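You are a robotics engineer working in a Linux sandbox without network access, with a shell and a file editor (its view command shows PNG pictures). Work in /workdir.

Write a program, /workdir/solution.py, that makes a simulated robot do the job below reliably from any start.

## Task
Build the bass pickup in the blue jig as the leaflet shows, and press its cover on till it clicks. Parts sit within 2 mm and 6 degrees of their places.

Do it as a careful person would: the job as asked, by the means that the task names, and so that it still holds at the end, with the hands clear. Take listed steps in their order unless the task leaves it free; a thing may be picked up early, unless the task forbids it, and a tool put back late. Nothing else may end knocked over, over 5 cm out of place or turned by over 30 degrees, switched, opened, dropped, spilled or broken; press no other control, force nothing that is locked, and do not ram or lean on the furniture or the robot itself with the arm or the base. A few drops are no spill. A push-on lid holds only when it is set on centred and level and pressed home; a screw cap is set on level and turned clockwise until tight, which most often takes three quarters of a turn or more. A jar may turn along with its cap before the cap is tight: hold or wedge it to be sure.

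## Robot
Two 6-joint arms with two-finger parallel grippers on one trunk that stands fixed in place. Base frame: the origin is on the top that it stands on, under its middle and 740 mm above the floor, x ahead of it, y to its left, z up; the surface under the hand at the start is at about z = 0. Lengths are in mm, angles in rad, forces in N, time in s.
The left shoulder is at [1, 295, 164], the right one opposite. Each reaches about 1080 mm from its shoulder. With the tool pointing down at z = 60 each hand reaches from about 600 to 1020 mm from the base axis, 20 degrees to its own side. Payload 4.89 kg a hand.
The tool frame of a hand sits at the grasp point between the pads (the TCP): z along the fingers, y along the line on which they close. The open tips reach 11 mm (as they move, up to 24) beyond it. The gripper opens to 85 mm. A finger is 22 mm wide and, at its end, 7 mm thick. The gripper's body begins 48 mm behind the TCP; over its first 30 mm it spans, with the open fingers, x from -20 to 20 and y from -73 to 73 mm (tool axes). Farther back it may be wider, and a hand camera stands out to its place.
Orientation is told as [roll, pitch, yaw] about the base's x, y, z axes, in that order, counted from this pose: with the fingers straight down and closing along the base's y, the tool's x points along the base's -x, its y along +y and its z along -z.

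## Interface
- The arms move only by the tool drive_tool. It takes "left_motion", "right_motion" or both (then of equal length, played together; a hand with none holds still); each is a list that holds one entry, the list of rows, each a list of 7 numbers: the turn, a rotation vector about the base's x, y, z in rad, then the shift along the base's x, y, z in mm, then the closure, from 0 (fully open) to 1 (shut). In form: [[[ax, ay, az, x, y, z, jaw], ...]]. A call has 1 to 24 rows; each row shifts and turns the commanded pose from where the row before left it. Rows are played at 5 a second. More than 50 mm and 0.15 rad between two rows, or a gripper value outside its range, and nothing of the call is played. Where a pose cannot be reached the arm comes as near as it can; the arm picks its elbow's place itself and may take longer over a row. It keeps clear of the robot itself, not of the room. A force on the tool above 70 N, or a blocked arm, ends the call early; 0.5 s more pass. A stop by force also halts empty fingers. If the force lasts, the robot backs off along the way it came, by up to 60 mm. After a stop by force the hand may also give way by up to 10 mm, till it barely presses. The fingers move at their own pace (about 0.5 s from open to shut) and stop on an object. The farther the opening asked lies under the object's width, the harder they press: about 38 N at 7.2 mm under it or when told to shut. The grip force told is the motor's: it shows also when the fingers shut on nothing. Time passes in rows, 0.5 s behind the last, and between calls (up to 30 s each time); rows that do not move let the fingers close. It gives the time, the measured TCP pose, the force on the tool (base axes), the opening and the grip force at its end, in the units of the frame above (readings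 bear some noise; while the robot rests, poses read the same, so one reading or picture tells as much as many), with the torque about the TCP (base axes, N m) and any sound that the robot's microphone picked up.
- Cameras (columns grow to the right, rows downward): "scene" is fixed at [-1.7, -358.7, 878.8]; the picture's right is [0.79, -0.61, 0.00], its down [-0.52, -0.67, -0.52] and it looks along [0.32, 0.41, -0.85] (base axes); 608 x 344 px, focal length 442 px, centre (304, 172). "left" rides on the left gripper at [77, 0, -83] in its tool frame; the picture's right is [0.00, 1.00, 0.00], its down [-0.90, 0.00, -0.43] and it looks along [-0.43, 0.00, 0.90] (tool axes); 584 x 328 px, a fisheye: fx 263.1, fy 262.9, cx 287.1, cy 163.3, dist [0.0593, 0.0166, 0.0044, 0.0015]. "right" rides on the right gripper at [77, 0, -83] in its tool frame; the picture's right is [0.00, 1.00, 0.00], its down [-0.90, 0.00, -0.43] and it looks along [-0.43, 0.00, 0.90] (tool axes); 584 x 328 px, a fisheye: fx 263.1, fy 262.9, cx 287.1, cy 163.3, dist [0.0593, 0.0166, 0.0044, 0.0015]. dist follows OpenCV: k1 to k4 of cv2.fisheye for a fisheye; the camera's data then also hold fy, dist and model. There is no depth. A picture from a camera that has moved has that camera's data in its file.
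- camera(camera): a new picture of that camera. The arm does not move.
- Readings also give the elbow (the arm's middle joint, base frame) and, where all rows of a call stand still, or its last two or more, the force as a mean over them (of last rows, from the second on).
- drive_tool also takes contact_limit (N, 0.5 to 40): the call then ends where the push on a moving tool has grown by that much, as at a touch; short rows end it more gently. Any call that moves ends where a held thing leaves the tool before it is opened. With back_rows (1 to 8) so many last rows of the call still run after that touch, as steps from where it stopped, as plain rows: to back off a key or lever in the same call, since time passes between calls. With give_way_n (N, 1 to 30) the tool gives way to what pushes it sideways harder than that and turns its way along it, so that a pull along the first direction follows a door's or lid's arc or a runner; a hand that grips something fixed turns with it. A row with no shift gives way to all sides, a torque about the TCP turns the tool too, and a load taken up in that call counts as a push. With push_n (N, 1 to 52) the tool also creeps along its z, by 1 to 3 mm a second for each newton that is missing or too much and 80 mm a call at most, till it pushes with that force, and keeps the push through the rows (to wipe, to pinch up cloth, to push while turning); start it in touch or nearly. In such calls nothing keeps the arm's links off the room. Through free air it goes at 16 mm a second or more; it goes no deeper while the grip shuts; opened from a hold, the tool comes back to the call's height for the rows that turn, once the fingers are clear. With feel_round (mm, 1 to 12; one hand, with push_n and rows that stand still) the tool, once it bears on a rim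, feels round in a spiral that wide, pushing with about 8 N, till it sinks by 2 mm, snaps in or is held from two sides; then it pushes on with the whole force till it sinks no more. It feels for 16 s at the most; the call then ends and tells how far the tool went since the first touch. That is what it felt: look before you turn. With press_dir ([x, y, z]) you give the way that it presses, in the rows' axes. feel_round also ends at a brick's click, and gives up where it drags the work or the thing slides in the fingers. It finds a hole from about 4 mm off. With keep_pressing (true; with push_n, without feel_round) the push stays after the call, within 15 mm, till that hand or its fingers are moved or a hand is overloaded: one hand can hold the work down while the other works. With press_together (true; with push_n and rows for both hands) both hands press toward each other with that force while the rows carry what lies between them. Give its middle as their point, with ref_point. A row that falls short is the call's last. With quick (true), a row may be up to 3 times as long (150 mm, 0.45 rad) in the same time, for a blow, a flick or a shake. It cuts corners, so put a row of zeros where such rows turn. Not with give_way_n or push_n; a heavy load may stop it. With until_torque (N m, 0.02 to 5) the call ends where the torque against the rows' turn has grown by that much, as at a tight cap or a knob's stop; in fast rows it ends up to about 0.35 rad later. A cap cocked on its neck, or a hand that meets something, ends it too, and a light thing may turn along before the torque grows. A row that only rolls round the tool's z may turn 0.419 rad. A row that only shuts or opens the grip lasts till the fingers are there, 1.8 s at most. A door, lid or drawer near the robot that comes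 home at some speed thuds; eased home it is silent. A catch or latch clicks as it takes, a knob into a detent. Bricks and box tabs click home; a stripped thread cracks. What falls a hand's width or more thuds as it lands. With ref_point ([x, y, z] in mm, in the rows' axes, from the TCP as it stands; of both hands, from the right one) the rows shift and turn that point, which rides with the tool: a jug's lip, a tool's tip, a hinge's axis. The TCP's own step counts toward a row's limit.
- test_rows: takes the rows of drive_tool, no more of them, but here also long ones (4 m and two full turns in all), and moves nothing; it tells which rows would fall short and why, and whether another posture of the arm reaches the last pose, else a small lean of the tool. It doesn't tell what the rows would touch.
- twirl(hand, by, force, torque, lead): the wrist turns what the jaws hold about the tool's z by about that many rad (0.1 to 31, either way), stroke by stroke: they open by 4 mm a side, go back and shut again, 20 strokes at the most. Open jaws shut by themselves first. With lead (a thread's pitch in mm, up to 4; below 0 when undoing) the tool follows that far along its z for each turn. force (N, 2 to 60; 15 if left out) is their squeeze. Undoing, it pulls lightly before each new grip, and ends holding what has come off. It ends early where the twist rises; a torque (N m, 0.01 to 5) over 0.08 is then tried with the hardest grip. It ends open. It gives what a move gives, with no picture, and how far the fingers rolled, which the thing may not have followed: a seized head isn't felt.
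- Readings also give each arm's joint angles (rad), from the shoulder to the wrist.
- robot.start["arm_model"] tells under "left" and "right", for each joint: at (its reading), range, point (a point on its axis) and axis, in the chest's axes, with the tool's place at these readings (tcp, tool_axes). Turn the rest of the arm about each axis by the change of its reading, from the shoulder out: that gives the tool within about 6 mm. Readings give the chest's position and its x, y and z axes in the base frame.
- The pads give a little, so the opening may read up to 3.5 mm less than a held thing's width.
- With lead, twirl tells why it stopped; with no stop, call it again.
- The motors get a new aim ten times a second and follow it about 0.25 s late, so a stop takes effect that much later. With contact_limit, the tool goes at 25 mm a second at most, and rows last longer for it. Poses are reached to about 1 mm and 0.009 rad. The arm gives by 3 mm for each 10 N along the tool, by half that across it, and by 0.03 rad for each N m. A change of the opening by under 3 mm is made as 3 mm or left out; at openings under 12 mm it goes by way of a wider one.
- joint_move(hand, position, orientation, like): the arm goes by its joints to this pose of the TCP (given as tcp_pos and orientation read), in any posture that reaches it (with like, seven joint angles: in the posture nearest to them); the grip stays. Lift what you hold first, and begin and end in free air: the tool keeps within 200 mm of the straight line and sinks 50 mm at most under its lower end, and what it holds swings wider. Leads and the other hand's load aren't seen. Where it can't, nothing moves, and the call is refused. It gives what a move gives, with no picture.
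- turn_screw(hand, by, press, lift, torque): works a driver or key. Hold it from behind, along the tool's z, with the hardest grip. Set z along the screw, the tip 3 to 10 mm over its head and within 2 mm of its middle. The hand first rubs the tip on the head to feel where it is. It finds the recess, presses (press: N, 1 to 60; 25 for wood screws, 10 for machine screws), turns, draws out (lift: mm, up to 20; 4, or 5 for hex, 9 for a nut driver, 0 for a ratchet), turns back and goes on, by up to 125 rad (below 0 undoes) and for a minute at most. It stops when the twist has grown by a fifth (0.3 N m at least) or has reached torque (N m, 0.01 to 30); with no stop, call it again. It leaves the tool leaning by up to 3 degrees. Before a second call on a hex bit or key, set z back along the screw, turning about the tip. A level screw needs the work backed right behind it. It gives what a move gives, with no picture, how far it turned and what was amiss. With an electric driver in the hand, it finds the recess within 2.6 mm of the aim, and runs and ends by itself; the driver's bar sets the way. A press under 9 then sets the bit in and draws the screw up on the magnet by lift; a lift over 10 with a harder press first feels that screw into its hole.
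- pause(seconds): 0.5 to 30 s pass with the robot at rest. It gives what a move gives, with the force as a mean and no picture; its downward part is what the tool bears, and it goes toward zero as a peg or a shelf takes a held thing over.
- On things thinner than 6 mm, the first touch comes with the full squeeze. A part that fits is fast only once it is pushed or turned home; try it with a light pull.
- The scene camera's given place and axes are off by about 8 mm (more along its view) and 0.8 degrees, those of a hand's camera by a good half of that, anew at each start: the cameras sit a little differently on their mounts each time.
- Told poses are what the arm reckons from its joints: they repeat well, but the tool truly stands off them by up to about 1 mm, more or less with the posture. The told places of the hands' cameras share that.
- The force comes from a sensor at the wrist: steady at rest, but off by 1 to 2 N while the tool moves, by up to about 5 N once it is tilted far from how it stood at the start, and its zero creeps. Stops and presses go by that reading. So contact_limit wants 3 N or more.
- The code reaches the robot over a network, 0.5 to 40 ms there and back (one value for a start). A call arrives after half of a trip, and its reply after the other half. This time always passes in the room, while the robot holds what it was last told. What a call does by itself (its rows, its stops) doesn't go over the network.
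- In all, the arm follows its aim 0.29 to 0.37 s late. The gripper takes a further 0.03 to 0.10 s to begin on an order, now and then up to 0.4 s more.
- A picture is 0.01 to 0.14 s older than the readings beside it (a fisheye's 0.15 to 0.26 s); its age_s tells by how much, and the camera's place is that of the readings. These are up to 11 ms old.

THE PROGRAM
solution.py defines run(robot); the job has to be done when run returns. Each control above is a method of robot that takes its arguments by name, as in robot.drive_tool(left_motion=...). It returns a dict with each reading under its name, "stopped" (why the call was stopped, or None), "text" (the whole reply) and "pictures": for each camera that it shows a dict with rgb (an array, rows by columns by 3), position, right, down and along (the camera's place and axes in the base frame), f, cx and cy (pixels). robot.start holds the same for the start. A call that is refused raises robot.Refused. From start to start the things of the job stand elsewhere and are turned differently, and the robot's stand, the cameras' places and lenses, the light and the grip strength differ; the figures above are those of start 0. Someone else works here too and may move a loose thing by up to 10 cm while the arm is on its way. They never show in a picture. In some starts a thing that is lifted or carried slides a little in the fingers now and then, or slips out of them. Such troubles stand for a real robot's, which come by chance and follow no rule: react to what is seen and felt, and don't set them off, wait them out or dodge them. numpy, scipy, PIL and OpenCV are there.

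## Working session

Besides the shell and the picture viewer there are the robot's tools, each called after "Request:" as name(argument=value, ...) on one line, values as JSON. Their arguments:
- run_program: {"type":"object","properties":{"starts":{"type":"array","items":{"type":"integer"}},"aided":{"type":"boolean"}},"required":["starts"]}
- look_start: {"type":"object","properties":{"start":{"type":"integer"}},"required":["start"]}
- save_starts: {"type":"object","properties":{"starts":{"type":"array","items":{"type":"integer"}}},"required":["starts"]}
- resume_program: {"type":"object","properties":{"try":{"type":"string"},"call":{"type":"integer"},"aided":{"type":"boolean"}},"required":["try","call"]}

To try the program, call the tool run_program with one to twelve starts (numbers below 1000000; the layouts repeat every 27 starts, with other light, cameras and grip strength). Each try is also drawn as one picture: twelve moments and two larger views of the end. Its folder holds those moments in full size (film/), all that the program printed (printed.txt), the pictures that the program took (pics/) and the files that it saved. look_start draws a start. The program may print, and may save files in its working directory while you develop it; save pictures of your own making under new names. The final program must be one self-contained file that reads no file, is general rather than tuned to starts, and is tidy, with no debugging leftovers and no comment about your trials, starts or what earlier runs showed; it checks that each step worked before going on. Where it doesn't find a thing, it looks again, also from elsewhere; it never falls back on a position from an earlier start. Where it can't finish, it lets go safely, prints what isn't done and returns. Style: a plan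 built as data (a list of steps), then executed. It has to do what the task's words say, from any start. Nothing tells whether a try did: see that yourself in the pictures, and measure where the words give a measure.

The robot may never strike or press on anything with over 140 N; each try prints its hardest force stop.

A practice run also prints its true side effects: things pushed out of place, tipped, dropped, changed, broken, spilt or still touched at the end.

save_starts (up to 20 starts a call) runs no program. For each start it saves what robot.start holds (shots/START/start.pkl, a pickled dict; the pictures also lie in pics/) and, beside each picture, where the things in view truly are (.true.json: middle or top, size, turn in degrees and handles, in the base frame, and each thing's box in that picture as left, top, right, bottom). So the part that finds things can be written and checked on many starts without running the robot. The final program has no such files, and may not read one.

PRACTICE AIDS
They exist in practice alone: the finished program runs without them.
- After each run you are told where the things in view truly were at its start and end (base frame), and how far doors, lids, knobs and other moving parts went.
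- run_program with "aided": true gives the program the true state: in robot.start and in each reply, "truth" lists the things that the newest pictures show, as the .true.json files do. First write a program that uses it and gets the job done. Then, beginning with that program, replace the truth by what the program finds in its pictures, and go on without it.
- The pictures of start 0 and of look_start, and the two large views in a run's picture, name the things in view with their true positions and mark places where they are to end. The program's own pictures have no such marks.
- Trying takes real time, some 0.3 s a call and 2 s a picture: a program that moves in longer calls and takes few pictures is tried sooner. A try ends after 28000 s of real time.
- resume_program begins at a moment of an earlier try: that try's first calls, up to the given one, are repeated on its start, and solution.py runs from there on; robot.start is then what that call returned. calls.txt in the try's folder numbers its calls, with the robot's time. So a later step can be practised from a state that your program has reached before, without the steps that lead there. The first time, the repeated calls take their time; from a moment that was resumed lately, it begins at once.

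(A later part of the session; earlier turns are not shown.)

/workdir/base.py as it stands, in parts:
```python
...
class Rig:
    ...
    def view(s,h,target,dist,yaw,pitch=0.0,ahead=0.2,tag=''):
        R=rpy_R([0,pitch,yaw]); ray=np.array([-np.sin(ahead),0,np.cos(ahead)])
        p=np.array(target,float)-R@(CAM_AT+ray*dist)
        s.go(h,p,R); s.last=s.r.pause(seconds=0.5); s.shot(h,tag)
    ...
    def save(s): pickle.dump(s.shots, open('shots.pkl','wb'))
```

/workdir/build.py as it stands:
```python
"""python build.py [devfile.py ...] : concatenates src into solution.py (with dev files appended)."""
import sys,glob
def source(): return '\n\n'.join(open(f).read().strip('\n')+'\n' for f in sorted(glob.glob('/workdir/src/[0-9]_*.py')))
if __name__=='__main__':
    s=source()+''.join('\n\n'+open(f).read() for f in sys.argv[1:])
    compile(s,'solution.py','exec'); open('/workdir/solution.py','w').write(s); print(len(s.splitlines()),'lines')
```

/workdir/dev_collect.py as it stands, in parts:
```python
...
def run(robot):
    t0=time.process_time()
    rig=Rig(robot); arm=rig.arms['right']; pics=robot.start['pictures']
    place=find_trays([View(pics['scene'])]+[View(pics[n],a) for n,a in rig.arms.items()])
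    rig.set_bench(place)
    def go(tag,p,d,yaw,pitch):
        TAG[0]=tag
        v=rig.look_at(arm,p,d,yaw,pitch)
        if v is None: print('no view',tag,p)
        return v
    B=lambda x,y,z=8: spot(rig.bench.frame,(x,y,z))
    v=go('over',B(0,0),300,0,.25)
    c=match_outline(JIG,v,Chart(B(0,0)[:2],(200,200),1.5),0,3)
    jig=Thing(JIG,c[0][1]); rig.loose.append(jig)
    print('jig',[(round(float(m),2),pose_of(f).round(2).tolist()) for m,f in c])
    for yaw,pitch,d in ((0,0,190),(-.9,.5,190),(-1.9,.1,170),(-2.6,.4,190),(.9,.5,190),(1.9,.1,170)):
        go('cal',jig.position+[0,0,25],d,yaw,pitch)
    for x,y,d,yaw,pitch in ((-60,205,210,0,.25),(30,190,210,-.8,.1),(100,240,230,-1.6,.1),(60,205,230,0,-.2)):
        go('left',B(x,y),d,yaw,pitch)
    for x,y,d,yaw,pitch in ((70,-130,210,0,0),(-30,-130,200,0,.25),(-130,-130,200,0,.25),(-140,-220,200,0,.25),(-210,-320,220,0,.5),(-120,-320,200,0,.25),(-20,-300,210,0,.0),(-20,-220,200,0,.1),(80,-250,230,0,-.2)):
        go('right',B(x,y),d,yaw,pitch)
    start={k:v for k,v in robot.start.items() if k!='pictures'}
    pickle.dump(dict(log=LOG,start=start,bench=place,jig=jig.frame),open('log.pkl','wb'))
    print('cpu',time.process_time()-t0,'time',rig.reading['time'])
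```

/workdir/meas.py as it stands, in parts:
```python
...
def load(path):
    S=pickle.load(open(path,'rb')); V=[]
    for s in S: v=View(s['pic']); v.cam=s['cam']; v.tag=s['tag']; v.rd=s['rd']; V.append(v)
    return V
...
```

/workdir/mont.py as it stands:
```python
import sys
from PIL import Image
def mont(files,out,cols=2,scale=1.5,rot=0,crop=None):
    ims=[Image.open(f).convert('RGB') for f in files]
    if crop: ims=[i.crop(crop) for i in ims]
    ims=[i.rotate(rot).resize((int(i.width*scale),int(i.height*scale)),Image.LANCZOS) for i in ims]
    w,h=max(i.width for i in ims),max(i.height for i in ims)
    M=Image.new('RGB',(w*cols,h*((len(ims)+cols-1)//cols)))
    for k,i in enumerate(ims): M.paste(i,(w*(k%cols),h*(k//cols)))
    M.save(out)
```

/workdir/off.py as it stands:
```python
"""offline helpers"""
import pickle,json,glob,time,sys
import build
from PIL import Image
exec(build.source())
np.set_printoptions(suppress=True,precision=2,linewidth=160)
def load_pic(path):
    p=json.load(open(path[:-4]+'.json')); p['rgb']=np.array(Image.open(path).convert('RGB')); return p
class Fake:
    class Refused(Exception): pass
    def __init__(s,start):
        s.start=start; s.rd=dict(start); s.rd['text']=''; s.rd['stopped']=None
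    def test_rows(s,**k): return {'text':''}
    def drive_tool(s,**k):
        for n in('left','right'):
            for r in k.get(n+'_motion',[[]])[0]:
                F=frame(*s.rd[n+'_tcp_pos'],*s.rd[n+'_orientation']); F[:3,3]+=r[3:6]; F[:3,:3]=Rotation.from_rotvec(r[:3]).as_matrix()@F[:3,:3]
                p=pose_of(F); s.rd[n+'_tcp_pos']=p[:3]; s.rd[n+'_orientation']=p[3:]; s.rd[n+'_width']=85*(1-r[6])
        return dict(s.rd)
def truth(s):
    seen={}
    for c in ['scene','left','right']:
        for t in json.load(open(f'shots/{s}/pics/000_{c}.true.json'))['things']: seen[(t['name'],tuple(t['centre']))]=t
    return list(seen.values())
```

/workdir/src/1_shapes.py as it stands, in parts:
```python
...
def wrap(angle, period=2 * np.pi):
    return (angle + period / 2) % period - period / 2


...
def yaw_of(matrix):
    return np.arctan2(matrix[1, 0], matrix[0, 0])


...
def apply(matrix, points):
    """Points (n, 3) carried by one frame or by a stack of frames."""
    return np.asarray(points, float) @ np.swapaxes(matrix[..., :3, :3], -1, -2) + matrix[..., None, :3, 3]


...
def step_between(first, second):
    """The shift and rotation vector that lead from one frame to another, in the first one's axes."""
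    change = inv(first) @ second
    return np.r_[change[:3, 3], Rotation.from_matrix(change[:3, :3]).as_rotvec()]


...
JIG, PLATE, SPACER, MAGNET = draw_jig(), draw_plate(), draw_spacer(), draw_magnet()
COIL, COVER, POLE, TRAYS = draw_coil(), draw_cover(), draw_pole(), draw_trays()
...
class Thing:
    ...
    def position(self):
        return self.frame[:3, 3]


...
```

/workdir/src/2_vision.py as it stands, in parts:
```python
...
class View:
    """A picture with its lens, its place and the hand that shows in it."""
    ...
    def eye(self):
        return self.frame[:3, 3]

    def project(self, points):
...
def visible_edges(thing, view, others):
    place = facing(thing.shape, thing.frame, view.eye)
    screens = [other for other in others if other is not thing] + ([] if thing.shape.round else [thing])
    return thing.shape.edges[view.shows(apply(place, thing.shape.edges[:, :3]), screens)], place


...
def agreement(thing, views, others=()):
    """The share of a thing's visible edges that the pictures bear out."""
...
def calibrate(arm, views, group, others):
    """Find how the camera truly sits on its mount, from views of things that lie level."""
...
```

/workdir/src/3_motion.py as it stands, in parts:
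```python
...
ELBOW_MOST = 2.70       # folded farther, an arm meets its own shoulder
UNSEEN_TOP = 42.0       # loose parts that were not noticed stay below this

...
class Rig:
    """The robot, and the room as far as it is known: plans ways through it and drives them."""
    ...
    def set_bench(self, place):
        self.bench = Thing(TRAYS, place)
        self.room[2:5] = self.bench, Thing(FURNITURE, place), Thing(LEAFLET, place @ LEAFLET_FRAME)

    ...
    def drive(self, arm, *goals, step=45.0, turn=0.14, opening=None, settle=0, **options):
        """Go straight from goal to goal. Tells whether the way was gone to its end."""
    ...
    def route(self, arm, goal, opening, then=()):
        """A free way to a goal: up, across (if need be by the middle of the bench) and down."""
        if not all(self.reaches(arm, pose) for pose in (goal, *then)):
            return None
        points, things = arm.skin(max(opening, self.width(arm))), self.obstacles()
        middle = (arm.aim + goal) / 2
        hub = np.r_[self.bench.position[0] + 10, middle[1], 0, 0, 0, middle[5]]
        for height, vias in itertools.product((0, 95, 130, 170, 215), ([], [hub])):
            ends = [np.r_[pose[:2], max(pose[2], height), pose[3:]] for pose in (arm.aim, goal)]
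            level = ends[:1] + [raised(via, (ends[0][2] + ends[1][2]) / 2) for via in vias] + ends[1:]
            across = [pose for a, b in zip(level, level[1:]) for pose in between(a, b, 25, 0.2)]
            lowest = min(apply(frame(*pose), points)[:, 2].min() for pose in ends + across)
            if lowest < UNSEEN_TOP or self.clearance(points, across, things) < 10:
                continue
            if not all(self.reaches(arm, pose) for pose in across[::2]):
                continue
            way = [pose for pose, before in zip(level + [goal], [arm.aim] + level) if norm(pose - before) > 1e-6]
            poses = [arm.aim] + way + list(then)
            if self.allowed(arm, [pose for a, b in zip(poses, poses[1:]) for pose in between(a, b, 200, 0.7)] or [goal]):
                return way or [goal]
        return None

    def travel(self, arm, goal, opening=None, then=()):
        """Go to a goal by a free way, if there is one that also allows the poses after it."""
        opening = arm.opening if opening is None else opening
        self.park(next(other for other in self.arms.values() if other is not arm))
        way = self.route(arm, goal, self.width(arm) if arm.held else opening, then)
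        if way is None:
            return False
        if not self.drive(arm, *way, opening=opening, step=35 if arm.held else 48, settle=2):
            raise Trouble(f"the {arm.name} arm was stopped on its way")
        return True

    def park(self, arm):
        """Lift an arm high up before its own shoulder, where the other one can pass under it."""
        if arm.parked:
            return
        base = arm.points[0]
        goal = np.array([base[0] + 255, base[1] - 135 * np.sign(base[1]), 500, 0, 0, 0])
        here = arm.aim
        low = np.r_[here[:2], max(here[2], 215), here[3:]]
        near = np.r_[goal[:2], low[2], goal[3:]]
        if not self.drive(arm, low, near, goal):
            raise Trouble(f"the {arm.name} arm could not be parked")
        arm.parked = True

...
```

```bash
cd /workdir; python - <<'EOF'
s=open('src/3_motion.py').read()
s=s.replace("""        self.park(next(other for other in self.arms.values() if other is not arm))
        way =""","""        self.park(next(other for other in self.arms.values() if other is not arm))
        if arm.aim[2] > WORK_HIGH + 80:
            self.drive(arm, np.r_[arm.aim[:2], WORK_HIGH, arm.aim[3:]])
        way =""")
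s=s.replace("UNSEEN_TOP = 42.0 ","WORK_HIGH = 215.0       # up to this height of the TCP, a wrist passes under the shelf\nUNSEEN_TOP = 42.0 ")
s=s.replace("(0, 95, 130, 170, 215)","(0, 95, 130, 170, WORK_HIGH)").replace("max(here[2], 215)","max(here[2], WORK_HIGH)")
open('src/3_motion.py','w').write(s)
s=open('dev_collect.py').read()
s=s.replace("    rig.set_bench(place)\n","    rig.set_bench(place); rig.park(rig.arms['left']); rig.park(arm)\n")
open('dev_collect.py','w').write(s)
EOF
python build.py dev_collect.py; python -c "
from mont import mont
import glob
f=sorted(glob.glob('runs/007_start7/pics/*_right.png'))[1:]
print(len(f))
mont(f,'v/a.png',4,0.8)
"
```

```text
883 lines
20
```

View /workdir/v/a.png

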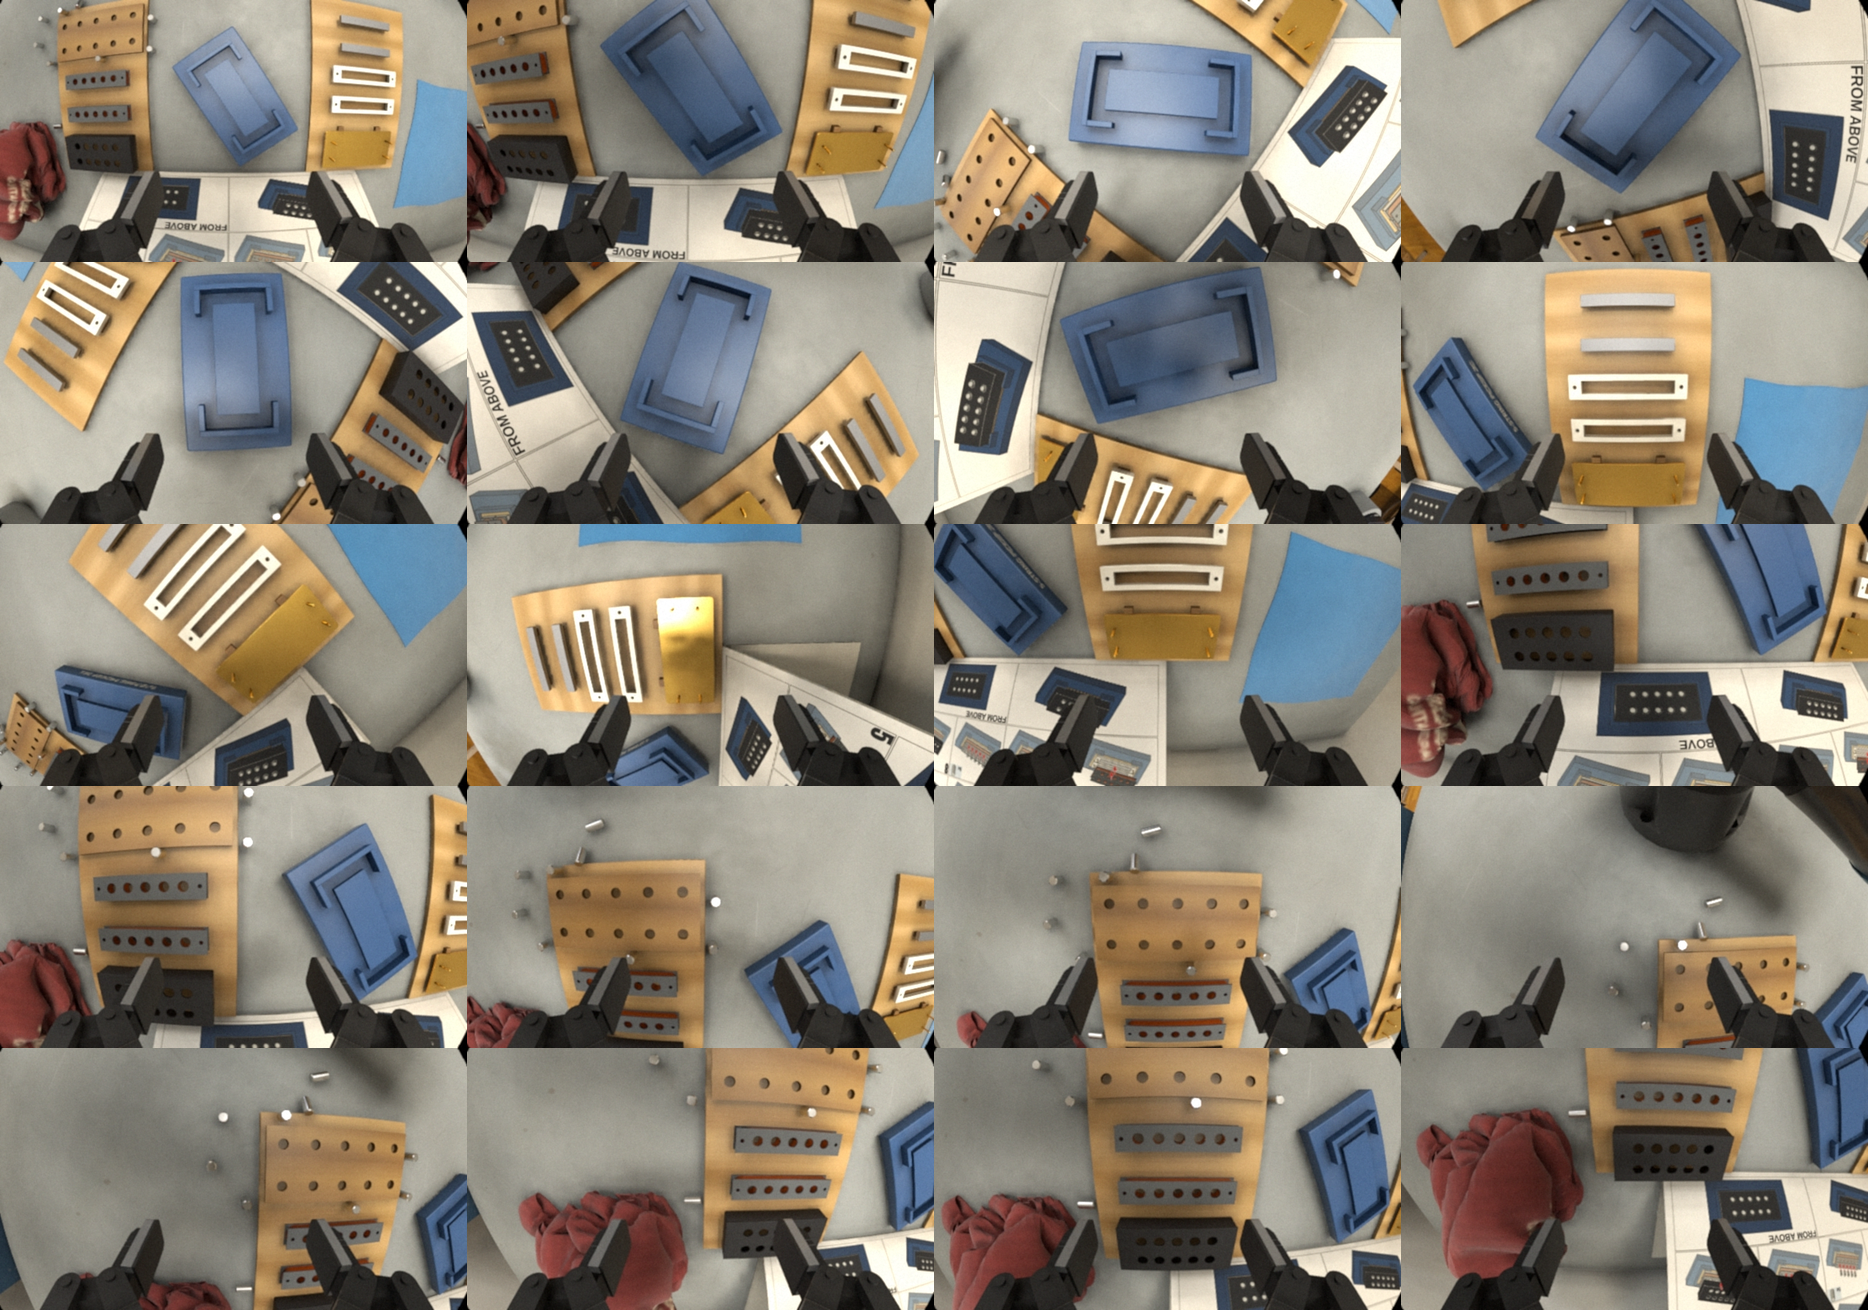

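```bash
cd /workdir; python - <<'EOF'
s=open('dev_collect.py').read()
a=s.index("    for x,y,d,yaw,pitch in ((-60,205"); b=s.index("    start={k")
s=s[:a]+"""    for x,y,d,yaw,pitch in ((-40,205,220,0,.25),(70,215,230,0,0),(60,220,240,-1.6,.1)):
        go('left',B(x,y),d,yaw,pitch)
    for x,y,d,yaw,pitch in ((40,-120,210,-1.57,.25),(-110,-130,200,-1.57,.25),(-150,-190,200,0,.25),(-210,-320,220,0,.5),(-130,-310,200,0,.25),(-120,-270,210,1.57,.25),(40,-250,230,1.57,.25),(-10,-260,210,0,.1),(70,-190,220,0,0)):
        go('right',B(x,y),d,yaw,pitch)
"""+s[b:]
s=s.replace("    print('jig',","    if 0: print('jig',").replace("    print('cpu'","    if 0: print('cpu'")
open('dev_collect.py','w').write(s)
EOF
python build.py dev_collect.py
```

```text
883 lines
```

Request:
run_program(starts=[27,28,31,39,41,44,46,47,50,52])

```text
start 27: the program ran to its end; ended at 69 s after 61 calls; force stops 0; side effects: none; picture: runs/008_start27/film.png
truly, at the start (base frame, mm): blue pickup jig middle [310.0, 135.0, 17.0], turned -90.0 degrees; brass baseplate middle [410.0, 340.0, 25.0], turned -90.0 degrees; white spacer frame middle [297.0, 340.0, 18.0], turned -90.0 degrees; grey magnet bar middle [215.0, 340.0, 18.0], turned -90.0 degrees; copper-wound coil middle [303.0, -70.0, 15.0], turned -90.0 degrees; white spacer frame middle [341.0, 340.0, 18.0], turned -90.0 degrees; grey magnet bar middle [257.0, 340.0, 18.0], turned -90.0 degrees; copper-wound coil middle [355.0, -70.0, 15.0], turned -90.0 degrees; steel pole piece middle [239.0, 27.0, 10.0], turned 98.0 degrees; steel pole piece middle [267.0, 27.0, 10.0], turned 48.0 degrees; steel pole piece middle [63.0, -203.0, 10.0], turned -16.0 degrees; steel pole piece middle [187.0, -120.0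, 18.0], turned -76.0 degrees; steel pole piece middle [258.0, -219.0, 10.0], turned 32.0 degrees; steel pole piece middle [291.0, 19.0, 10.0], turned 91.0 degrees; steel pole piece middle [343.0, 22.0, 10.0], turned -42.0 degrees; steel pole piece middle [164.0, -204.0, 10.0], turned 15.0 degrees
truly, at the end (base frame, mm): blue pickup jig middle [310.0, 135.0, 17.0], turned -90.0 degrees; brass baseplate middle [410.0, 340.0, 25.0], turned -90.0 degrees; white spacer frame middle [297.0, 340.0, 18.0], turned -90.0 degrees; grey magnet bar middle [215.0, 340.0, 18.0], turned -90.0 degrees; copper-wound coil middle [303.0, -70.0, 15.0], turned -90.0 degrees; white spacer frame middle [341.0, 340.0, 18.0], turned -90.0 degrees; grey magnet bar middle [257.0, 340.0, 18.0], turned -90.0 degrees; copper-wound coil middle [355.0, -70.0, 15.0], turned -90.0 degrees; steel pole piece middle [239.0, 27.0, 10.0], turned 98.0 degrees; steel pole piece middle [267.0, 27.0, 10.0], turned 48.0 degrees; steel pole piece middle [63.0, -203.0, 10.0], turned -16.0 degrees; steel pole piece middle [187.0, -120.0, 18.0], turned -76.0 degrees; steel pole piece middle [258.0, -219.0, 10.0], turned 32.0 degrees; steel pole piece middle [291.0, 19.0, 10.0], turned 91.0 degrees; steel pole piece middle [343.0, 22.0, 10.0], turned -42.0 degrees; steel pole piece middle [164.0, -204.0, 10.0], turned 15.0 degrees

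start 28: the program ran to its end; ended at 68 s after 61 calls; force stops 0; side effects: none; picture: runs/008_start28/film.png
truly, at the start (base frame, mm): blue pickup jig middle [337.0, 112.0, 17.0], turned -14.0 degrees; brass baseplate middle [460.0, 290.0, 25.0], turned -90.0 degrees; white spacer frame middle [347.0, 290.0, 18.0], turned -90.0 degrees; grey magnet bar middle [265.0, 290.0, 18.0], turned -90.0 degrees; copper-wound coil middle [353.0, -120.0, 15.0], turned -90.0 degrees; white spacer frame middle [391.0, 290.0, 18.0], turned -90.0 degrees; grey magnet bar middle [307.0, 290.0, 18.0], turned -90.0 degrees; copper-wound coil middle [405.0, -120.0, 15.0], turned -90.0 degrees; steel pole piece middle [361.0, -199.0, 18.0], turned 7.0 degrees; steel pole piece middle [446.0, -23.0, 10.0], turned -148.0 degrees; steel pole piece middle [322.0, -133.0, 18.0], turned -166.0 degrees; steel pole piece middle [196.0, -264.0, 10.0], turned 98.0 degrees; steel pole piece middle [332.0, -222.0, 5.0], turned 2.0 degrees; steel pole piece middle [375.0, -43.0, 18.0], turned 152.0 degrees; steel pole piece middle [218.0, -86.0, 10.0], turned -38.0 degrees; steel pole piece middle [221.0, -143.0, 10.0], turned 85.0 degrees
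truly, at the end (base frame, mm): blue pickup jig middle [337.0, 112.0, 17.0], turned -14.0 degrees; brass baseplate middle [460.0, 290.0, 25.0], turned -90.0 degrees; white spacer frame middle [347.0, 290.0, 18.0], turned -90.0 degrees; grey magnet bar middle [265.0, 290.0, 18.0], turned -90.0 degrees; copper-wound coil middle [353.0, -120.0, 15.0], turned -90.0 degrees; white spacer frame middle [391.0, 290.0, 18.0], turned -90.0 degrees; grey magnet bar middle [307.0, 290.0, 18.0], turned -90.0 degrees; copper-wound coil middle [405.0, -120.0, 15.0], turned -90.0 degrees; steel pole piece middle [361.0, -199.0, 18.0], turned 7.0 degrees; steel pole piece middle [446.0, -23.0, 10.0], turned -148.0 degrees; steel pole piece middle [322.0, -133.0, 18.0], turned -166.0 degrees; steel pole piece middle [196.0, -264.0, 10.0], turned 98.0 degrees; steel pole piece middle [332.0, -222.0, 5.0], turned 2.0 degrees; steel pole piece middle [375.0, -43.0, 18.0], turned 152.0 degrees; steel pole piece middle [218.0, -86.0, 10.0], turned -38.0 degrees; steel pole piece middle [221.0, -143.0, 10.0], turned 85.0 degrees

start 31: the program ran to its end; ended at 72 s after 61 calls; force stops 0; side effects: none; picture: runs/008_start31/film.png
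truly, at the start (base frame, mm): blue pickup jig middle [326.0, -35.0, 17.0], turned -165.0 degrees; brass baseplate middle [460.0, 140.0, 25.0], turned -90.0 degrees; white spacer frame middle [347.0, 140.0, 18.0], turned -90.0 degrees; grey magnet bar middle [265.0, 140.0, 18.0], turned -90.0 degrees; copper-wound coil middle [353.0, -270.0, 15.0], turned -90.0 degrees; white spacer frame middle [391.0, 140.0, 18.0], turned -90.0 degrees; grey magnet bar middle [307.0, 140.0, 18.0], turned -90.0 degrees; copper-wound coil middle [405.0, -270.0, 15.0], turned -90.0 degrees; steel pole piece middle [388.0, -369.0, 10.0], turned -90.0 degrees; steel pole piece middle [293.0, -171.0, 10.0], turned 36.0 degrees; steel pole piece middle [201.0, -347.0, 10.0], turned -125.0 degrees; steel pole piece middle [173.0, -412.0, 10.0], turned 136.0 degrees; steel pole piece middle [330.0, -399.0, 10.0], turned 41.0 degrees; steel pole piece middle [262.0, -169.0, 5.0], turned 180.0 degrees; steel pole piece middle [354.0, -354.0, 18.0], turned -69.0 degrees; steel pole piece middle [295.0, -412.0, 10.0], turned 153.0 degrees
truly, at the end (base frame, mm): blue pickup jig middle [326.0, -35.0, 17.0], turned -165.0 degrees; brass baseplate middle [460.0, 140.0, 25.0], turned -90.0 degrees; white spacer frame middle [347.0, 140.0, 18.0], turned -90.0 degrees; grey magnet bar middle [265.0, 140.0, 18.0], turned -90.0 degrees; copper-wound coil middle [353.0, -270.0, 15.0], turned -90.0 degrees; white spacer frame middle [391.0, 140.0, 18.0], turned -90.0 degrees; grey magnet bar middle [307.0, 140.0, 18.0], turned -90.0 degrees; copper-wound coil middle [405.0, -270.0, 15.0], turned -90.0 degrees; steel pole piece middle [388.0, -369.0, 10.0], turned -90.0 degrees; steel pole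 piece middle [293.0, -171.0, 10.0], turned 36.0 degrees; steel pole piece middle [201.0, -347.0, 10.0], turned -125.0 degrees; steel pole piece middle [173.0, -412.0, 10.0], turned 136.0 degrees; steel pole piece middle [330.0, -399.0, 10.0], turned 41.0 degrees; steel pole piece middle [262.0, -169.0, 5.0], turned 180.0 degrees; steel pole piece middle [354.0, -354.0, 18.0], turned -69.0 degrees; steel pole piece middle [295.0, -412.0, 10.0], turned 153.0 degrees

start 39: the program ran to its end; ended at 72 s after 61 calls; force stops 0; side effects: none; picture: runs/008_start39/film.png
truly, at the start (base frame, mm): blue pickup jig middle [408.0, 88.0, 17.0], turned -106.0 degrees; brass baseplate middle [460.0, 290.0, 25.0], turned -90.0 degrees; white spacer frame middle [347.0, 290.0, 18.0], turned -90.0 degrees; grey magnet bar middle [265.0, 290.0, 18.0], turned -90.0 degrees; copper-wound coil middle [353.0, -91.0, 15.0], turned 99.0 degrees; white spacer frame middle [391.0, 290.0, 18.0], turned -90.0 degrees; grey magnet bar middle [307.0, 290.0, 18.0], turned -90.0 degrees; copper-wound coil middle [405.0, -120.0, 15.0], turned -90.0 degrees; steel pole piece middle [358.0, -215.0, 10.0], turned 39.0 degrees; steel pole piece middle [391.0, -211.0, 9.0], turned -139.0 degrees; steel pole piece middle [321.0, -250.0, 10.0], turned 128.0 degrees; steel pole piece middle [225.0, -243.0, 10.0], turned -38.0 degrees; steel pole piece middle [205.0, -202.0, 10.0], turned -78.0 degrees; steel pole piece middle [253.0, -25.0, 5.0], turned -178.0 degrees; steel pole piece middle [478.0, -115.0, 18.0], turned -79.0 degrees; steel pole piece middle [232.0, -128.0, 18.0], turned 62.0 degrees
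truly, at the end (base frame, mm): blue pickup jig middle [408.0, 88.0, 17.0], turned -106.0 degrees; brass baseplate middle [460.0, 290.0, 25.0], turned -90.0 degrees; white spacer frame middle [347.0, 290.0, 18.0], turned -90.0 degrees; grey magnet bar middle [265.0, 290.0, 18.0], turned -90.0 degrees; copper-wound coil middle [353.0, -91.0, 15.0], turned 99.0 degrees; white spacer frame middle [391.0, 290.0, 18.0], turned -90.0 degrees; grey magnet bar middle [307.0, 290.0, 18.0], turned -90.0 degrees; copper-wound coil middle [405.0, -120.0, 15.0], turned -90.0 degrees; steel pole piece middle [358.0, -215.0, 10.0], turned 39.0 degrees; steel pole piece middle [391.0, -211.0, 9.0], turned -139.0 degrees; steel pole piece middle [321.0, -250.0, 10.0], turned 128.0 degrees; steel pole piece middle [225.0, -243.0, 10.0], turned -38.0 degrees; steel pole piece middle [205.0, -202.0, 10.0], turned -78.0 degrees; steel pole piece middle [253.0, -25.0, 5.0], turned -178.0 degrees; steel pole piece middle [478.0, -115.0, 18.0], turned -79.0 degrees; steel pole piece middle [232.0, -128.0, 18.0], turned 62.0 degrees

start 41: the program ran to its end; ended at 69 s after 61 calls; force stops 0; side effects: none; picture: runs/008_start41/film.png
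truly, at the start (base frame, mm): blue pickup jig middle [269.0, 170.0, 17.0], turned -10.0 degrees; brass baseplate middle [403.0, 350.0, 25.0], turned -89.0 degrees; white spacer frame middle [290.0, 347.0, 18.0], turned -89.0 degrees; grey magnet bar middle [208.0, 345.0, 18.0], turned -89.0 degrees; copper-wound coil middle [317.0, -22.0, 15.0], turned -90.0 degrees; white spacer frame middle [334.0, 348.0, 18.0], turned -89.0 degrees; grey magnet bar middle [250.0, 346.0, 18.0], turned -89.0 degrees; copper-wound coil middle [359.0, -61.0, 15.0], turned -89.0 degrees; steel pole piece middle [318.0, -114.0, 18.0], turned -19.0 degrees; steel pole piece middle [302.0, -162.0, 10.0], turned 28.0 degrees; steel pole piece middle [153.0, -63.0, 10.0], turned 106.0 degrees; steel pole piece middle [166.0, -126.0, 10.0], turned -134.0 degrees; steel pole piece middle [213.0, -96.0, 18.0], turned 56.0 degrees; steel pole piece middle [167.0, 16.0, 10.0], turned -139.0 degrees; steel pole piece middle [374.0, -170.0, 5.0], turned -3.0 degrees; steel pole piece middle [254.0, -64.0, 18.0], turned -179.0 degrees
truly, at the end (base frame, mm): blue pickup jig middle [269.0, 170.0, 17.0], turned -10.0 degrees; brass baseplate middle [403.0, 350.0, 25.0], turned -89.0 degrees; white spacer frame middle [290.0, 347.0, 18.0], turned -89.0 degrees; grey magnet bar middle [208.0, 345.0, 18.0], turned -89.0 degrees; copper-wound coil middle [317.0, -22.0, 15.0], turned -90.0 degrees; white spacer frame middle [334.0, 348.0, 18.0], turned -89.0 degrees; grey magnet bar middle [250.0, 346.0, 18.0], turned -89.0 degrees; copper-wound coil middle [359.0, -61.0, 15.0], turned -89.0 degrees; steel pole piece middle [318.0, -114.0, 18.0], turned -19.0 degrees; steel pole piece middle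 [302.0, -162.0, 10.0], turned 28.0 degrees; steel pole piece middle [153.0, -63.0, 10.0], turned 106.0 degrees; steel pole piece middle [166.0, -126.0, 10.0], turned -134.0 degrees; steel pole piece middle [213.0, -96.0, 18.0], turned 56.0 degrees; steel pole piece middle [167.0, 16.0, 10.0], turned -139.0 degrees; steel pole piece middle [374.0, -170.0, 5.0], turned -3.0 degrees; steel pole piece middle [254.0, -64.0, 18.0], turned -179.0 degrees

start 44: the program ran to its end; ended at 70 s after 61 calls; force stops 0; side effects: none; picture: runs/008_start44/film.png
truly, at the start (base frame, mm): blue pickup jig middle [310.0, 135.0, 17.0], turned -90.0 degrees; brass baseplate middle [410.0, 340.0, 25.0], turned -90.0 degrees; white spacer frame middle [297.0, 340.0, 18.0], turned -90.0 degrees; grey magnet bar middle [215.0, 340.0, 18.0], turned -90.0 degrees; copper-wound coil middle [303.0, -70.0, 15.0], turned -90.0 degrees; white spacer frame middle [341.0, 340.0, 18.0], turned -90.0 degrees; grey magnet bar middle [257.0, 340.0, 18.0], turned -90.0 degrees; copper-wound coil middle [355.0, -70.0, 15.0], turned -90.0 degrees; steel pole piece middle [378.0, 27.0, 10.0], turned 54.0 degrees; steel pole piece middle [349.0, 34.0, 5.0], turned 179.0 degrees; steel pole piece middle [170.0, -151.0, 10.0], turned 150.0 degrees; steel pole piece middle [234.0, -169.0, 10.0], turned -17.0 degrees; steel pole piece middle [83.0, -177.0, 10.0], turned 172.0 degrees; steel pole piece middle [168.0, 28.0, 10.0], turned -158.0 degrees; steel pole piece middle [273.0, -38.0, 18.0], turned -112.0 degrees; steel pole piece middle [79.0, -210.0, 10.0], turned -102.0 degrees
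truly, at the end (base frame, mm): blue pickup jig middle [310.0, 135.0, 17.0], turned -90.0 degrees; brass baseplate middle [410.0, 340.0, 25.0], turned -90.0 degrees; white spacer frame middle [297.0, 340.0, 18.0], turned -90.0 degrees; grey magnet bar middle [215.0, 340.0, 18.0], turned -90.0 degrees; copper-wound coil middle [303.0, -70.0, 15.0], turned -90.0 degrees; white spacer frame middle [341.0, 340.0, 18.0], turned -90.0 degrees; grey magnet bar middle [257.0, 340.0, 18.0], turned -90.0 degrees; copper-wound coil middle [355.0, -70.0, 15.0], turned -90.0 degrees; steel pole piece middle [378.0, 27.0, 10.0], turned 54.0 degrees; steel pole piece middle [349.0, 34.0, 5.0], turned 179.0 degrees; steel pole piece middle [170.0, -151.0, 10.0], turned 150.0 degrees; steel pole piece middle [234.0, -169.0, 10.0], turned -17.0 degrees; steel pole piece middle [168.0, 28.0, 10.0], turned -158.0 degrees; steel pole piece middle [273.0, -38.0, 18.0], turned -112.0 degrees; steel pole piece middle [230.0, -196.0, 10.0], turned 90.0 degrees; steel pole piece middle [150.0, -110.0, 10.0], turned -110.0 degrees

start 46: the program ran to its end; ended at 69 s after 61 calls; force stops 0; side effects: none; picture: runs/008_start46/film.png
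truly, at the start (base frame, mm): blue pickup jig middle [310.0, 135.0, 17.0], turned -90.0 degrees; brass baseplate middle [443.0, 404.0, 20.0], turned 17.0 degrees; white spacer frame middle [297.0, 340.0, 18.0], turned -90.0 degrees; grey magnet bar middle [215.0, 340.0, 18.0], turned -90.0 degrees; copper-wound coil middle [303.0, -70.0, 15.0], turned -90.0 degrees; white spacer frame middle [341.0, 340.0, 18.0], turned -90.0 degrees; grey magnet bar middle [257.0, 340.0, 18.0], turned -90.0 degrees; copper-wound coil middle [355.0, -70.0, 15.0], turned -90.0 degrees; steel pole piece middle [393.0, 25.0, 10.0], turned 121.0 degrees; steel pole piece middle [180.0, 26.0, 10.0], turned 120.0 degrees; steel pole piece middle [148.0, -63.0, 10.0], turned 109.0 degrees; steel pole piece middle [211.0, -71.0, 18.0], turned -9.0 degrees; steel pole piece middle [269.0, -183.0, 10.0], turned -21.0 degrees; steel pole piece middle [320.0, -150.0, 18.0], turned 96.0 degrees; steel pole piece middle [186.0, -35.0, 18.0], turned 101.0 degrees; steel pole piece middle [168.0, -168.0, 10.0], turned 2.0 degrees
truly, at the end (base frame, mm): blue pickup jig middle [310.0, 135.0, 17.0], turned -90.0 degrees; brass baseplate middle [443.0, 404.0, 20.0], turned 17.0 degrees; white spacer frame middle [297.0, 340.0, 18.0], turned -90.0 degrees; grey magnet bar middle [215.0, 340.0, 18.0], turned -90.0 degrees; copper-wound coil middle [303.0, -70.0, 15.0], turned -90.0 degrees; white spacer frame middle [341.0, 340.0, 18.0], turned -90.0 degrees; grey magnet bar middle [257.0, 340.0, 18.0], turned -90.0 degrees; copper-wound coil middle [355.0, -70.0, 15.0], turned -90.0 degrees; steel pole piece middle [393.0, 25.0, 10.0], turned 121.0 degrees; steel pole piece middle [180.0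, 26.0, 10.0], turned 120.0 degrees; steel pole piece middle [148.0, -63.0, 10.0], turned 109.0 degrees; steel pole piece middle [211.0, -71.0, 18.0], turned -9.0 degrees; steel pole piece middle [269.0, -183.0, 10.0], turned -21.0 degrees; steel pole piece middle [320.0, -150.0, 18.0], turned 96.0 degrees; steel pole piece middle [186.0, -35.0, 18.0], turned 101.0 degrees; steel pole piece middle [168.0, -168.0, 10.0], turned 2.0 degrees

start 47: the program ran to its end; ended at 69 s after 61 calls; force stops 0; side effects: none; picture: runs/008_start47/film.png
truly, at the start (base frame, mm): blue pickup jig middle [307.0, 85.0, 17.0], turned 47.0 degrees; brass baseplate middle [505.0, 378.0, 17.0], turned 140.0 degrees; white spacer frame middle [347.0, 290.0, 18.0], turned -90.0 degrees; grey magnet bar middle [265.0, 290.0, 18.0], turned -90.0 degrees; copper-wound coil middle [353.0, -120.0, 15.0], turned -90.0 degrees; white spacer frame middle [391.0, 290.0, 18.0], turned -90.0 degrees; grey magnet bar middle [307.0, 290.0, 18.0], turned -90.0 degrees; copper-wound coil middle [405.0, -120.0, 15.0], turned -90.0 degrees; steel pole piece middle [330.0, -45.0, 18.0], turned 165.0 degrees; steel pole piece middle [260.0, -88.0, 18.0], turned -180.0 degrees; steel pole piece middle [123.0, -225.0, 10.0], turned -72.0 degrees; steel pole piece middle [195.0, -225.0, 10.0], turned -12.0 degrees; steel pole piece middle [198.0, -184.0, 10.0], turned 12.0 degrees; steel pole piece middle [425.0, -25.0, 10.0], turned 83.0 degrees; steel pole piece middle [384.0, -213.0, 10.0], turned -8.0 degrees; steel pole piece middle [240.0, -256.0, 10.0], turned -4.0 degrees
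truly, at the end (base frame, mm): blue pickup jig middle [307.0, 85.0, 17.0], turned 47.0 degrees; brass baseplate middle [505.0, 378.0, 17.0], turned 140.0 degrees; white spacer frame middle [347.0, 290.0, 18.0], turned -90.0 degrees; grey magnet bar middle [265.0, 290.0, 18.0], turned -90.0 degrees; copper-wound coil middle [353.0, -120.0, 15.0], turned -90.0 degrees; white spacer frame middle [391.0, 290.0, 18.0], turned -90.0 degrees; grey magnet bar middle [307.0, 290.0, 18.0], turned -90.0 degrees; copper-wound coil middle [405.0, -120.0, 15.0], turned -90.0 degrees; steel pole piece middle [330.0, -45.0, 18.0], turned 165.0 degrees; steel pole piece middle [260.0, -88.0, 18.0], turned -180.0 degrees; steel pole piece middle [123.0, -225.0, 10.0], turned -72.0 degrees; steel pole piece middle [195.0, -225.0, 10.0], turned -12.0 degrees; steel pole piece middle [198.0, -184.0, 10.0], turned 12.0 degrees; steel pole piece middle [425.0, -25.0, 10.0], turned 83.0 degrees; steel pole piece middle [384.0, -213.0, 10.0], turned -8.0 degrees; steel pole piece middle [240.0, -256.0, 10.0], turned -4.0 degrees

start 50: the program ran to its end; ended at 70 s after 61 calls; force stops 0; side effects: none; picture: runs/008_start50/film.png
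truly, at the start (base frame, mm): blue pickup jig middle [298.0, 140.0, 17.0], turned 67.0 degrees; brass baseplate middle [410.0, 340.0, 25.0], turned -90.0 degrees; white spacer frame middle [297.0, 340.0, 18.0], turned -90.0 degrees; grey magnet bar middle [215.0, 340.0, 18.0], turned -90.0 degrees; copper-wound coil middle [303.0, -70.0, 15.0], turned -90.0 degrees; white spacer frame middle [341.0, 340.0, 18.0], turned -90.0 degrees; grey magnet bar middle [257.0, 340.0, 18.0], turned -90.0 degrees; copper-wound coil middle [355.0, -70.0, 15.0], turned -90.0 degrees; steel pole piece middle [340.0, -163.0, 10.0], turned 33.0 degrees; steel pole piece middle [417.0, 28.0, 10.0], turned 150.0 degrees; steel pole piece middle [153.0, -198.0, 10.0], turned -13.0 degrees; steel pole piece middle [158.0, -81.0, 10.0], turned 85.0 degrees; steel pole piece middle [198.0, -199.0, 10.0], turned -132.0 degrees; steel pole piece middle [312.0, -170.0, 10.0], turned -176.0 degrees; steel pole piece middle [184.0, -30.0, 18.0], turned 41.0 degrees; steel pole piece middle [283.0, -162.0, 9.0], turned 109.0 degrees
truly, at the end (base frame, mm): blue pickup jig middle [298.0, 140.0, 17.0], turned 67.0 degrees; brass baseplate middle [410.0, 340.0, 25.0], turned -90.0 degrees; white spacer frame middle [297.0, 340.0, 18.0], turned -90.0 degrees; grey magnet bar middle [215.0, 340.0, 18.0], turned -90.0 degrees; copper-wound coil middle [303.0, -70.0, 15.0], turned -90.0 degrees; white spacer frame middle [341.0, 340.0, 18.0], turned -90.0 degrees; grey magnet bar middle [257.0, 340.0, 18.0], turned -90.0 degrees; copper-wound coil middle [355.0, -70.0, 15.0], turned -90.0 degrees; steel pole piece middle [340.0, -163.0, 10.0], turned 33.0 degrees; steel pole piece middle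 [417.0, 28.0, 10.0], turned 150.0 degrees; steel pole piece middle [153.0, -198.0, 10.0], turned -13.0 degrees; steel pole piece middle [158.0, -81.0, 10.0], turned 85.0 degrees; steel pole piece middle [198.0, -199.0, 10.0], turned -132.0 degrees; steel pole piece middle [312.0, -170.0, 10.0], turned -176.0 degrees; steel pole piece middle [184.0, -30.0, 18.0], turned 41.0 degrees; steel pole piece middle [283.0, -162.0, 9.0], turned 109.0 degrees

start 52: the program ran to its end; ended at 69 s after 61 calls; force stops 0; side effects: none; picture: runs/008_start52/film.png
truly, at the start (base frame, mm): blue pickup jig middle [310.0, 135.0, 17.0], turned -90.0 degrees; brass baseplate middle [410.0, 340.0, 25.0], turned -90.0 degrees; white spacer frame middle [297.0, 340.0, 18.0], turned -90.0 degrees; grey magnet bar middle [215.0, 340.0, 18.0], turned -90.0 degrees; copper-wound coil middle [303.0, -70.0, 15.0], turned -90.0 degrees; white spacer frame middle [341.0, 340.0, 18.0], turned -90.0 degrees; grey magnet bar middle [257.0, 340.0, 18.0], turned -90.0 degrees; copper-wound coil middle [355.0, -70.0, 15.0], turned -90.0 degrees; steel pole piece middle [239.0, 30.0, 10.0], turned -74.0 degrees; steel pole piece middle [297.0, -153.0, 18.0], turned -98.0 degrees; steel pole piece middle [161.0, -129.0, 5.0], turned 115.0 degrees; steel pole piece middle [168.0, -167.0, 10.0], turned -148.0 degrees; steel pole piece middle [186.0, -65.0, 18.0], turned 31.0 degrees; steel pole piece middle [250.0, -6.0, 18.0], turned -180.0 degrees; steel pole piece middle [185.0, 14.0, 18.0], turned -147.0 degrees; steel pole piece middle [250.0, -70.0, 18.0], turned -180.0 degrees
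truly, at the end (base frame, mm): blue pickup jig middle [310.0, 135.0, 17.0], turned -90.0 degrees; brass baseplate middle [410.0, 340.0, 25.0], turned -90.0 degrees; white spacer frame middle [297.0, 340.0, 18.0], turned -90.0 degrees; grey magnet bar middle [215.0, 340.0, 18.0], turned -90.0 degrees; copper-wound coil middle [303.0, -70.0, 15.0], turned -90.0 degrees; white spacer frame middle [341.0, 340.0, 18.0], turned -90.0 degrees; grey magnet bar middle [257.0, 340.0, 18.0], turned -90.0 degrees; copper-wound coil middle [355.0, -70.0, 15.0], turned -90.0 degrees; steel pole piece middle [239.0, 30.0, 10.0], turned -74.0 degrees; steel pole piece middle [297.0, -153.0, 18.0], turned -98.0 degrees; steel pole piece middle [161.0, -129.0, 5.0], turned 115.0 degrees; steel pole piece middle [168.0, -167.0, 10.0], turned -148.0 degrees; steel pole piece middle [186.0, -65.0, 18.0], turned 31.0 degrees; steel pole piece middle [250.0, -6.0, 18.0], turned -180.0 degrees; steel pole piece middle [185.0, 14.0, 18.0], turned -147.0 degrees; steel pole piece middle [250.0, -70.0, 18.0], turned -180.0 degrees
```

```bash
cd /workdir; cat >> off.py <<'EOF'
def load_run(folder):
    L=pickle.load(open(folder+'/log.pkl','rb')); st=L['start']
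    st['pictures']={c:load_pic(f'{folder}/pics/000_{c}.png') for c in('left','right','scene')}
    rig=Rig(Fake(st)); files=[f for f in sorted(glob.glob(folder+'/pics/*.png')) if '/000_' not in f]
    views=[]
    for f,(tag,name,w) in zip(files,L['log']):
        v=View(load_pic(f),rig.arms[name],w); v.tag=tag; v.file=f; views.append(v)
    rig.set_bench(L['bench'])
    return rig,views,L
def overlay(view,things,scale=2,others=None,crop=None):
    im=cv2.resize(view.rgb.clip(0,255).astype(np.uint8),None,fx=scale,fy=scale,interpolation=cv2.INTER_CUBIC)
    for t in things:
        e,pl=visible_edges(t,view,things if others is None else others)
        if len(e):
            for p in view.project(apply(pl,e[:,:3])): cv2.circle(im,tuple(int(x) for x in np.round((p+.5)*scale-.5)),1 if scale>2 else 0,(255,0,255) if t.shape is not POLE else (0,255,0),-1)
    if crop is not None:
        c=(view.project(np.array(crop[0],float))*scale).astype(int); h=int(crop[1]*scale)
        im=np.pad(im,((h,h),(h,h),(0,0))); c=np.clip(c,0,[im.shape[1]-2*h-1,im.shape[0]-2*h-1]); im=im[c[1]:c[1]+2*h,c[0]:c[0]+2*h]
    return im
def sheet(ims,out,cols):
    h,w=max(i.shape[0] for i in ims),max(i.shape[1] for i in ims); M=np.zeros((h*((len(ims)+cols-1)//cols),w*cols,3),np.uint8)
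    for k,i in enumerate(ims): M[h*(k//cols):h*(k//cols)+i.shape[0],w*(k%cols):w*(k%cols)+i.shape[1]]=i
    Image.fromarray(M).save(out)
RUNS=['runs/007_start7']+sorted(glob.glob('runs/008_start*'))
def num(r): return int(r.split('start')[-1])
EOF
cat > t2.py <<'EOF'
from off import *
out={}
for r in RUNS:
    rig,V,L=load_run(r); arm=rig.arms['right']; jig=Thing(JIG,L['jig']); t=time.time()
    C=[v for v in V if v.tag in('cal','over')]
    calibrate(arm,C,[jig],[])
    T=[t_ for t_ in truth(num(r)%27) if 'jig' in t_['name']][0]
    m=step_between(np.eye(4),arm.mount)
    print(num(r),'mount',m[:3],np.degrees(m[3:]),'jig err',jig.position[:2]-T['centre'][:2],round(np.degrees(wrap(yaw_of(jig.frame)-np.radians(T['yaw']),np.pi)),2),'agree',np.array([agreement(jig,[v]) for v in C]),round(time.time()-t,1))
    print('     slack',np.array([norm(step_between(np.eye(4),v.slack)[:3]) for v in C]))
    out[r]=(arm.mount,jig.frame)
pickle.dump(out,open('cal.pkl','wb'))
EOF
python t2.py
```

```text
7 mount [-3.08 -1.84  2.32] [-0.03  0.   -0.17] jig err [ 0.06 -0.15] -0.3 agree [0.82 0.92 0.87 0.93 0.97 0.84 0.96] 1.5
     slack [0.06 0.5  0.34 0.39 0.24 0.33 0.19]
27 mount [-1.73 -3.57  1.11] [ 0.24  0.48 -0.01] jig err [-0.16 -0.04] 0.53 agree [0.87 0.99 0.98 0.97 0.97 0.94 0.94] 1.3
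     slack [0.08 0.36 0.29 0.26 0.09 0.4  0.21]
28 mount [-1.64  1.58 -2.81] [-0.36 -0.31 -0.14] jig err [ 0.15 -0.5 ] -0.16 agree [0.85 0.92 0.93 0.99 0.98 0.96 0.94] 1.3
     slack [0.01 0.37 0.29 0.18 0.3  0.24 0.28]
31 mount [ 2.76 -0.59 -0.05] [0.07 0.56 0.19] jig err [ 0.28 -0.13] -0.06 agree [0.78 0.97 0.95 0.95 0.97 0.95 0.98] 1.2
     slack [0.47 0.47 0.34 0.29 0.18 0.23 0.28]
39 mount [-3.48 -5.27  2.25] [-0.57  0.81 -0.59] jig err [0.3 0.2] 0.59 agree [0.93 0.98 0.89 0.94 0.96 0.91 0.96] 1.3
     slack [0.26 0.35 0.46 0.39 0.23 0.49 0.35]
41 mount [ 4.5   4.78 -0.31] [ 0.03 -0.34  0.43] jig err [0.24 0.17] 0.29 agree [0.84 0.98 0.95 0.96 0.97 0.94 0.96] 1.3
     slack [0.16 0.41 0.38 0.28 0.26 0.36 0.35]
44 mount [-0.7   2.08  0.18] [ 0.07 -0.02 -0.06] jig err [-0.    0.29] -0.06 agree [0.8  0.99 0.95 0.96 0.99 0.93 0.94] 1.3
     slack [0.25 0.41 0.31 0.4  0.17 0.46 0.33]
46 mount [-2.05  0.04  6.43] [-0.17 -0.42 -0.19] jig err [-0.37  0.3 ] 0.0 agree [0.86 0.99 0.99 0.96 0.99 0.97 0.95] 1.3
     slack [0.14 0.59 0.4  0.42 0.35 0.42 0.34]
47 mount [ 2.95 -1.77  4.15] [-0.08  0.06  0.47] jig err [-0.37  0.26] -0.05 agree [0.82 0.97 0.86 0.97 1.   0.97 0.97] 1.3
     slack [0.29 0.31 0.21 0.39 0.36 0.33 0.48]
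50 mount [-1.44  5.45  3.08] [ 0.19 -0.16 -0.27] jig err [0.1  0.14] 0.21 agree [0.89 0.98 0.95 0.96 0.99 0.94 0.97] 1.3
     slack [0.18 0.37 0.33 0.23 0.22 0.5  0.29]
52 mount [0.84 0.36 3.66] [0.25 0.18 0.12] jig err [-0.44 -0.08] 0.15 agree [0.83 0.98 0.94 0.97 0.99 0.96 0.97] 1.3
     slack [0.16 0.46 0.43 0.33 0.21 0.29 0.28]
```

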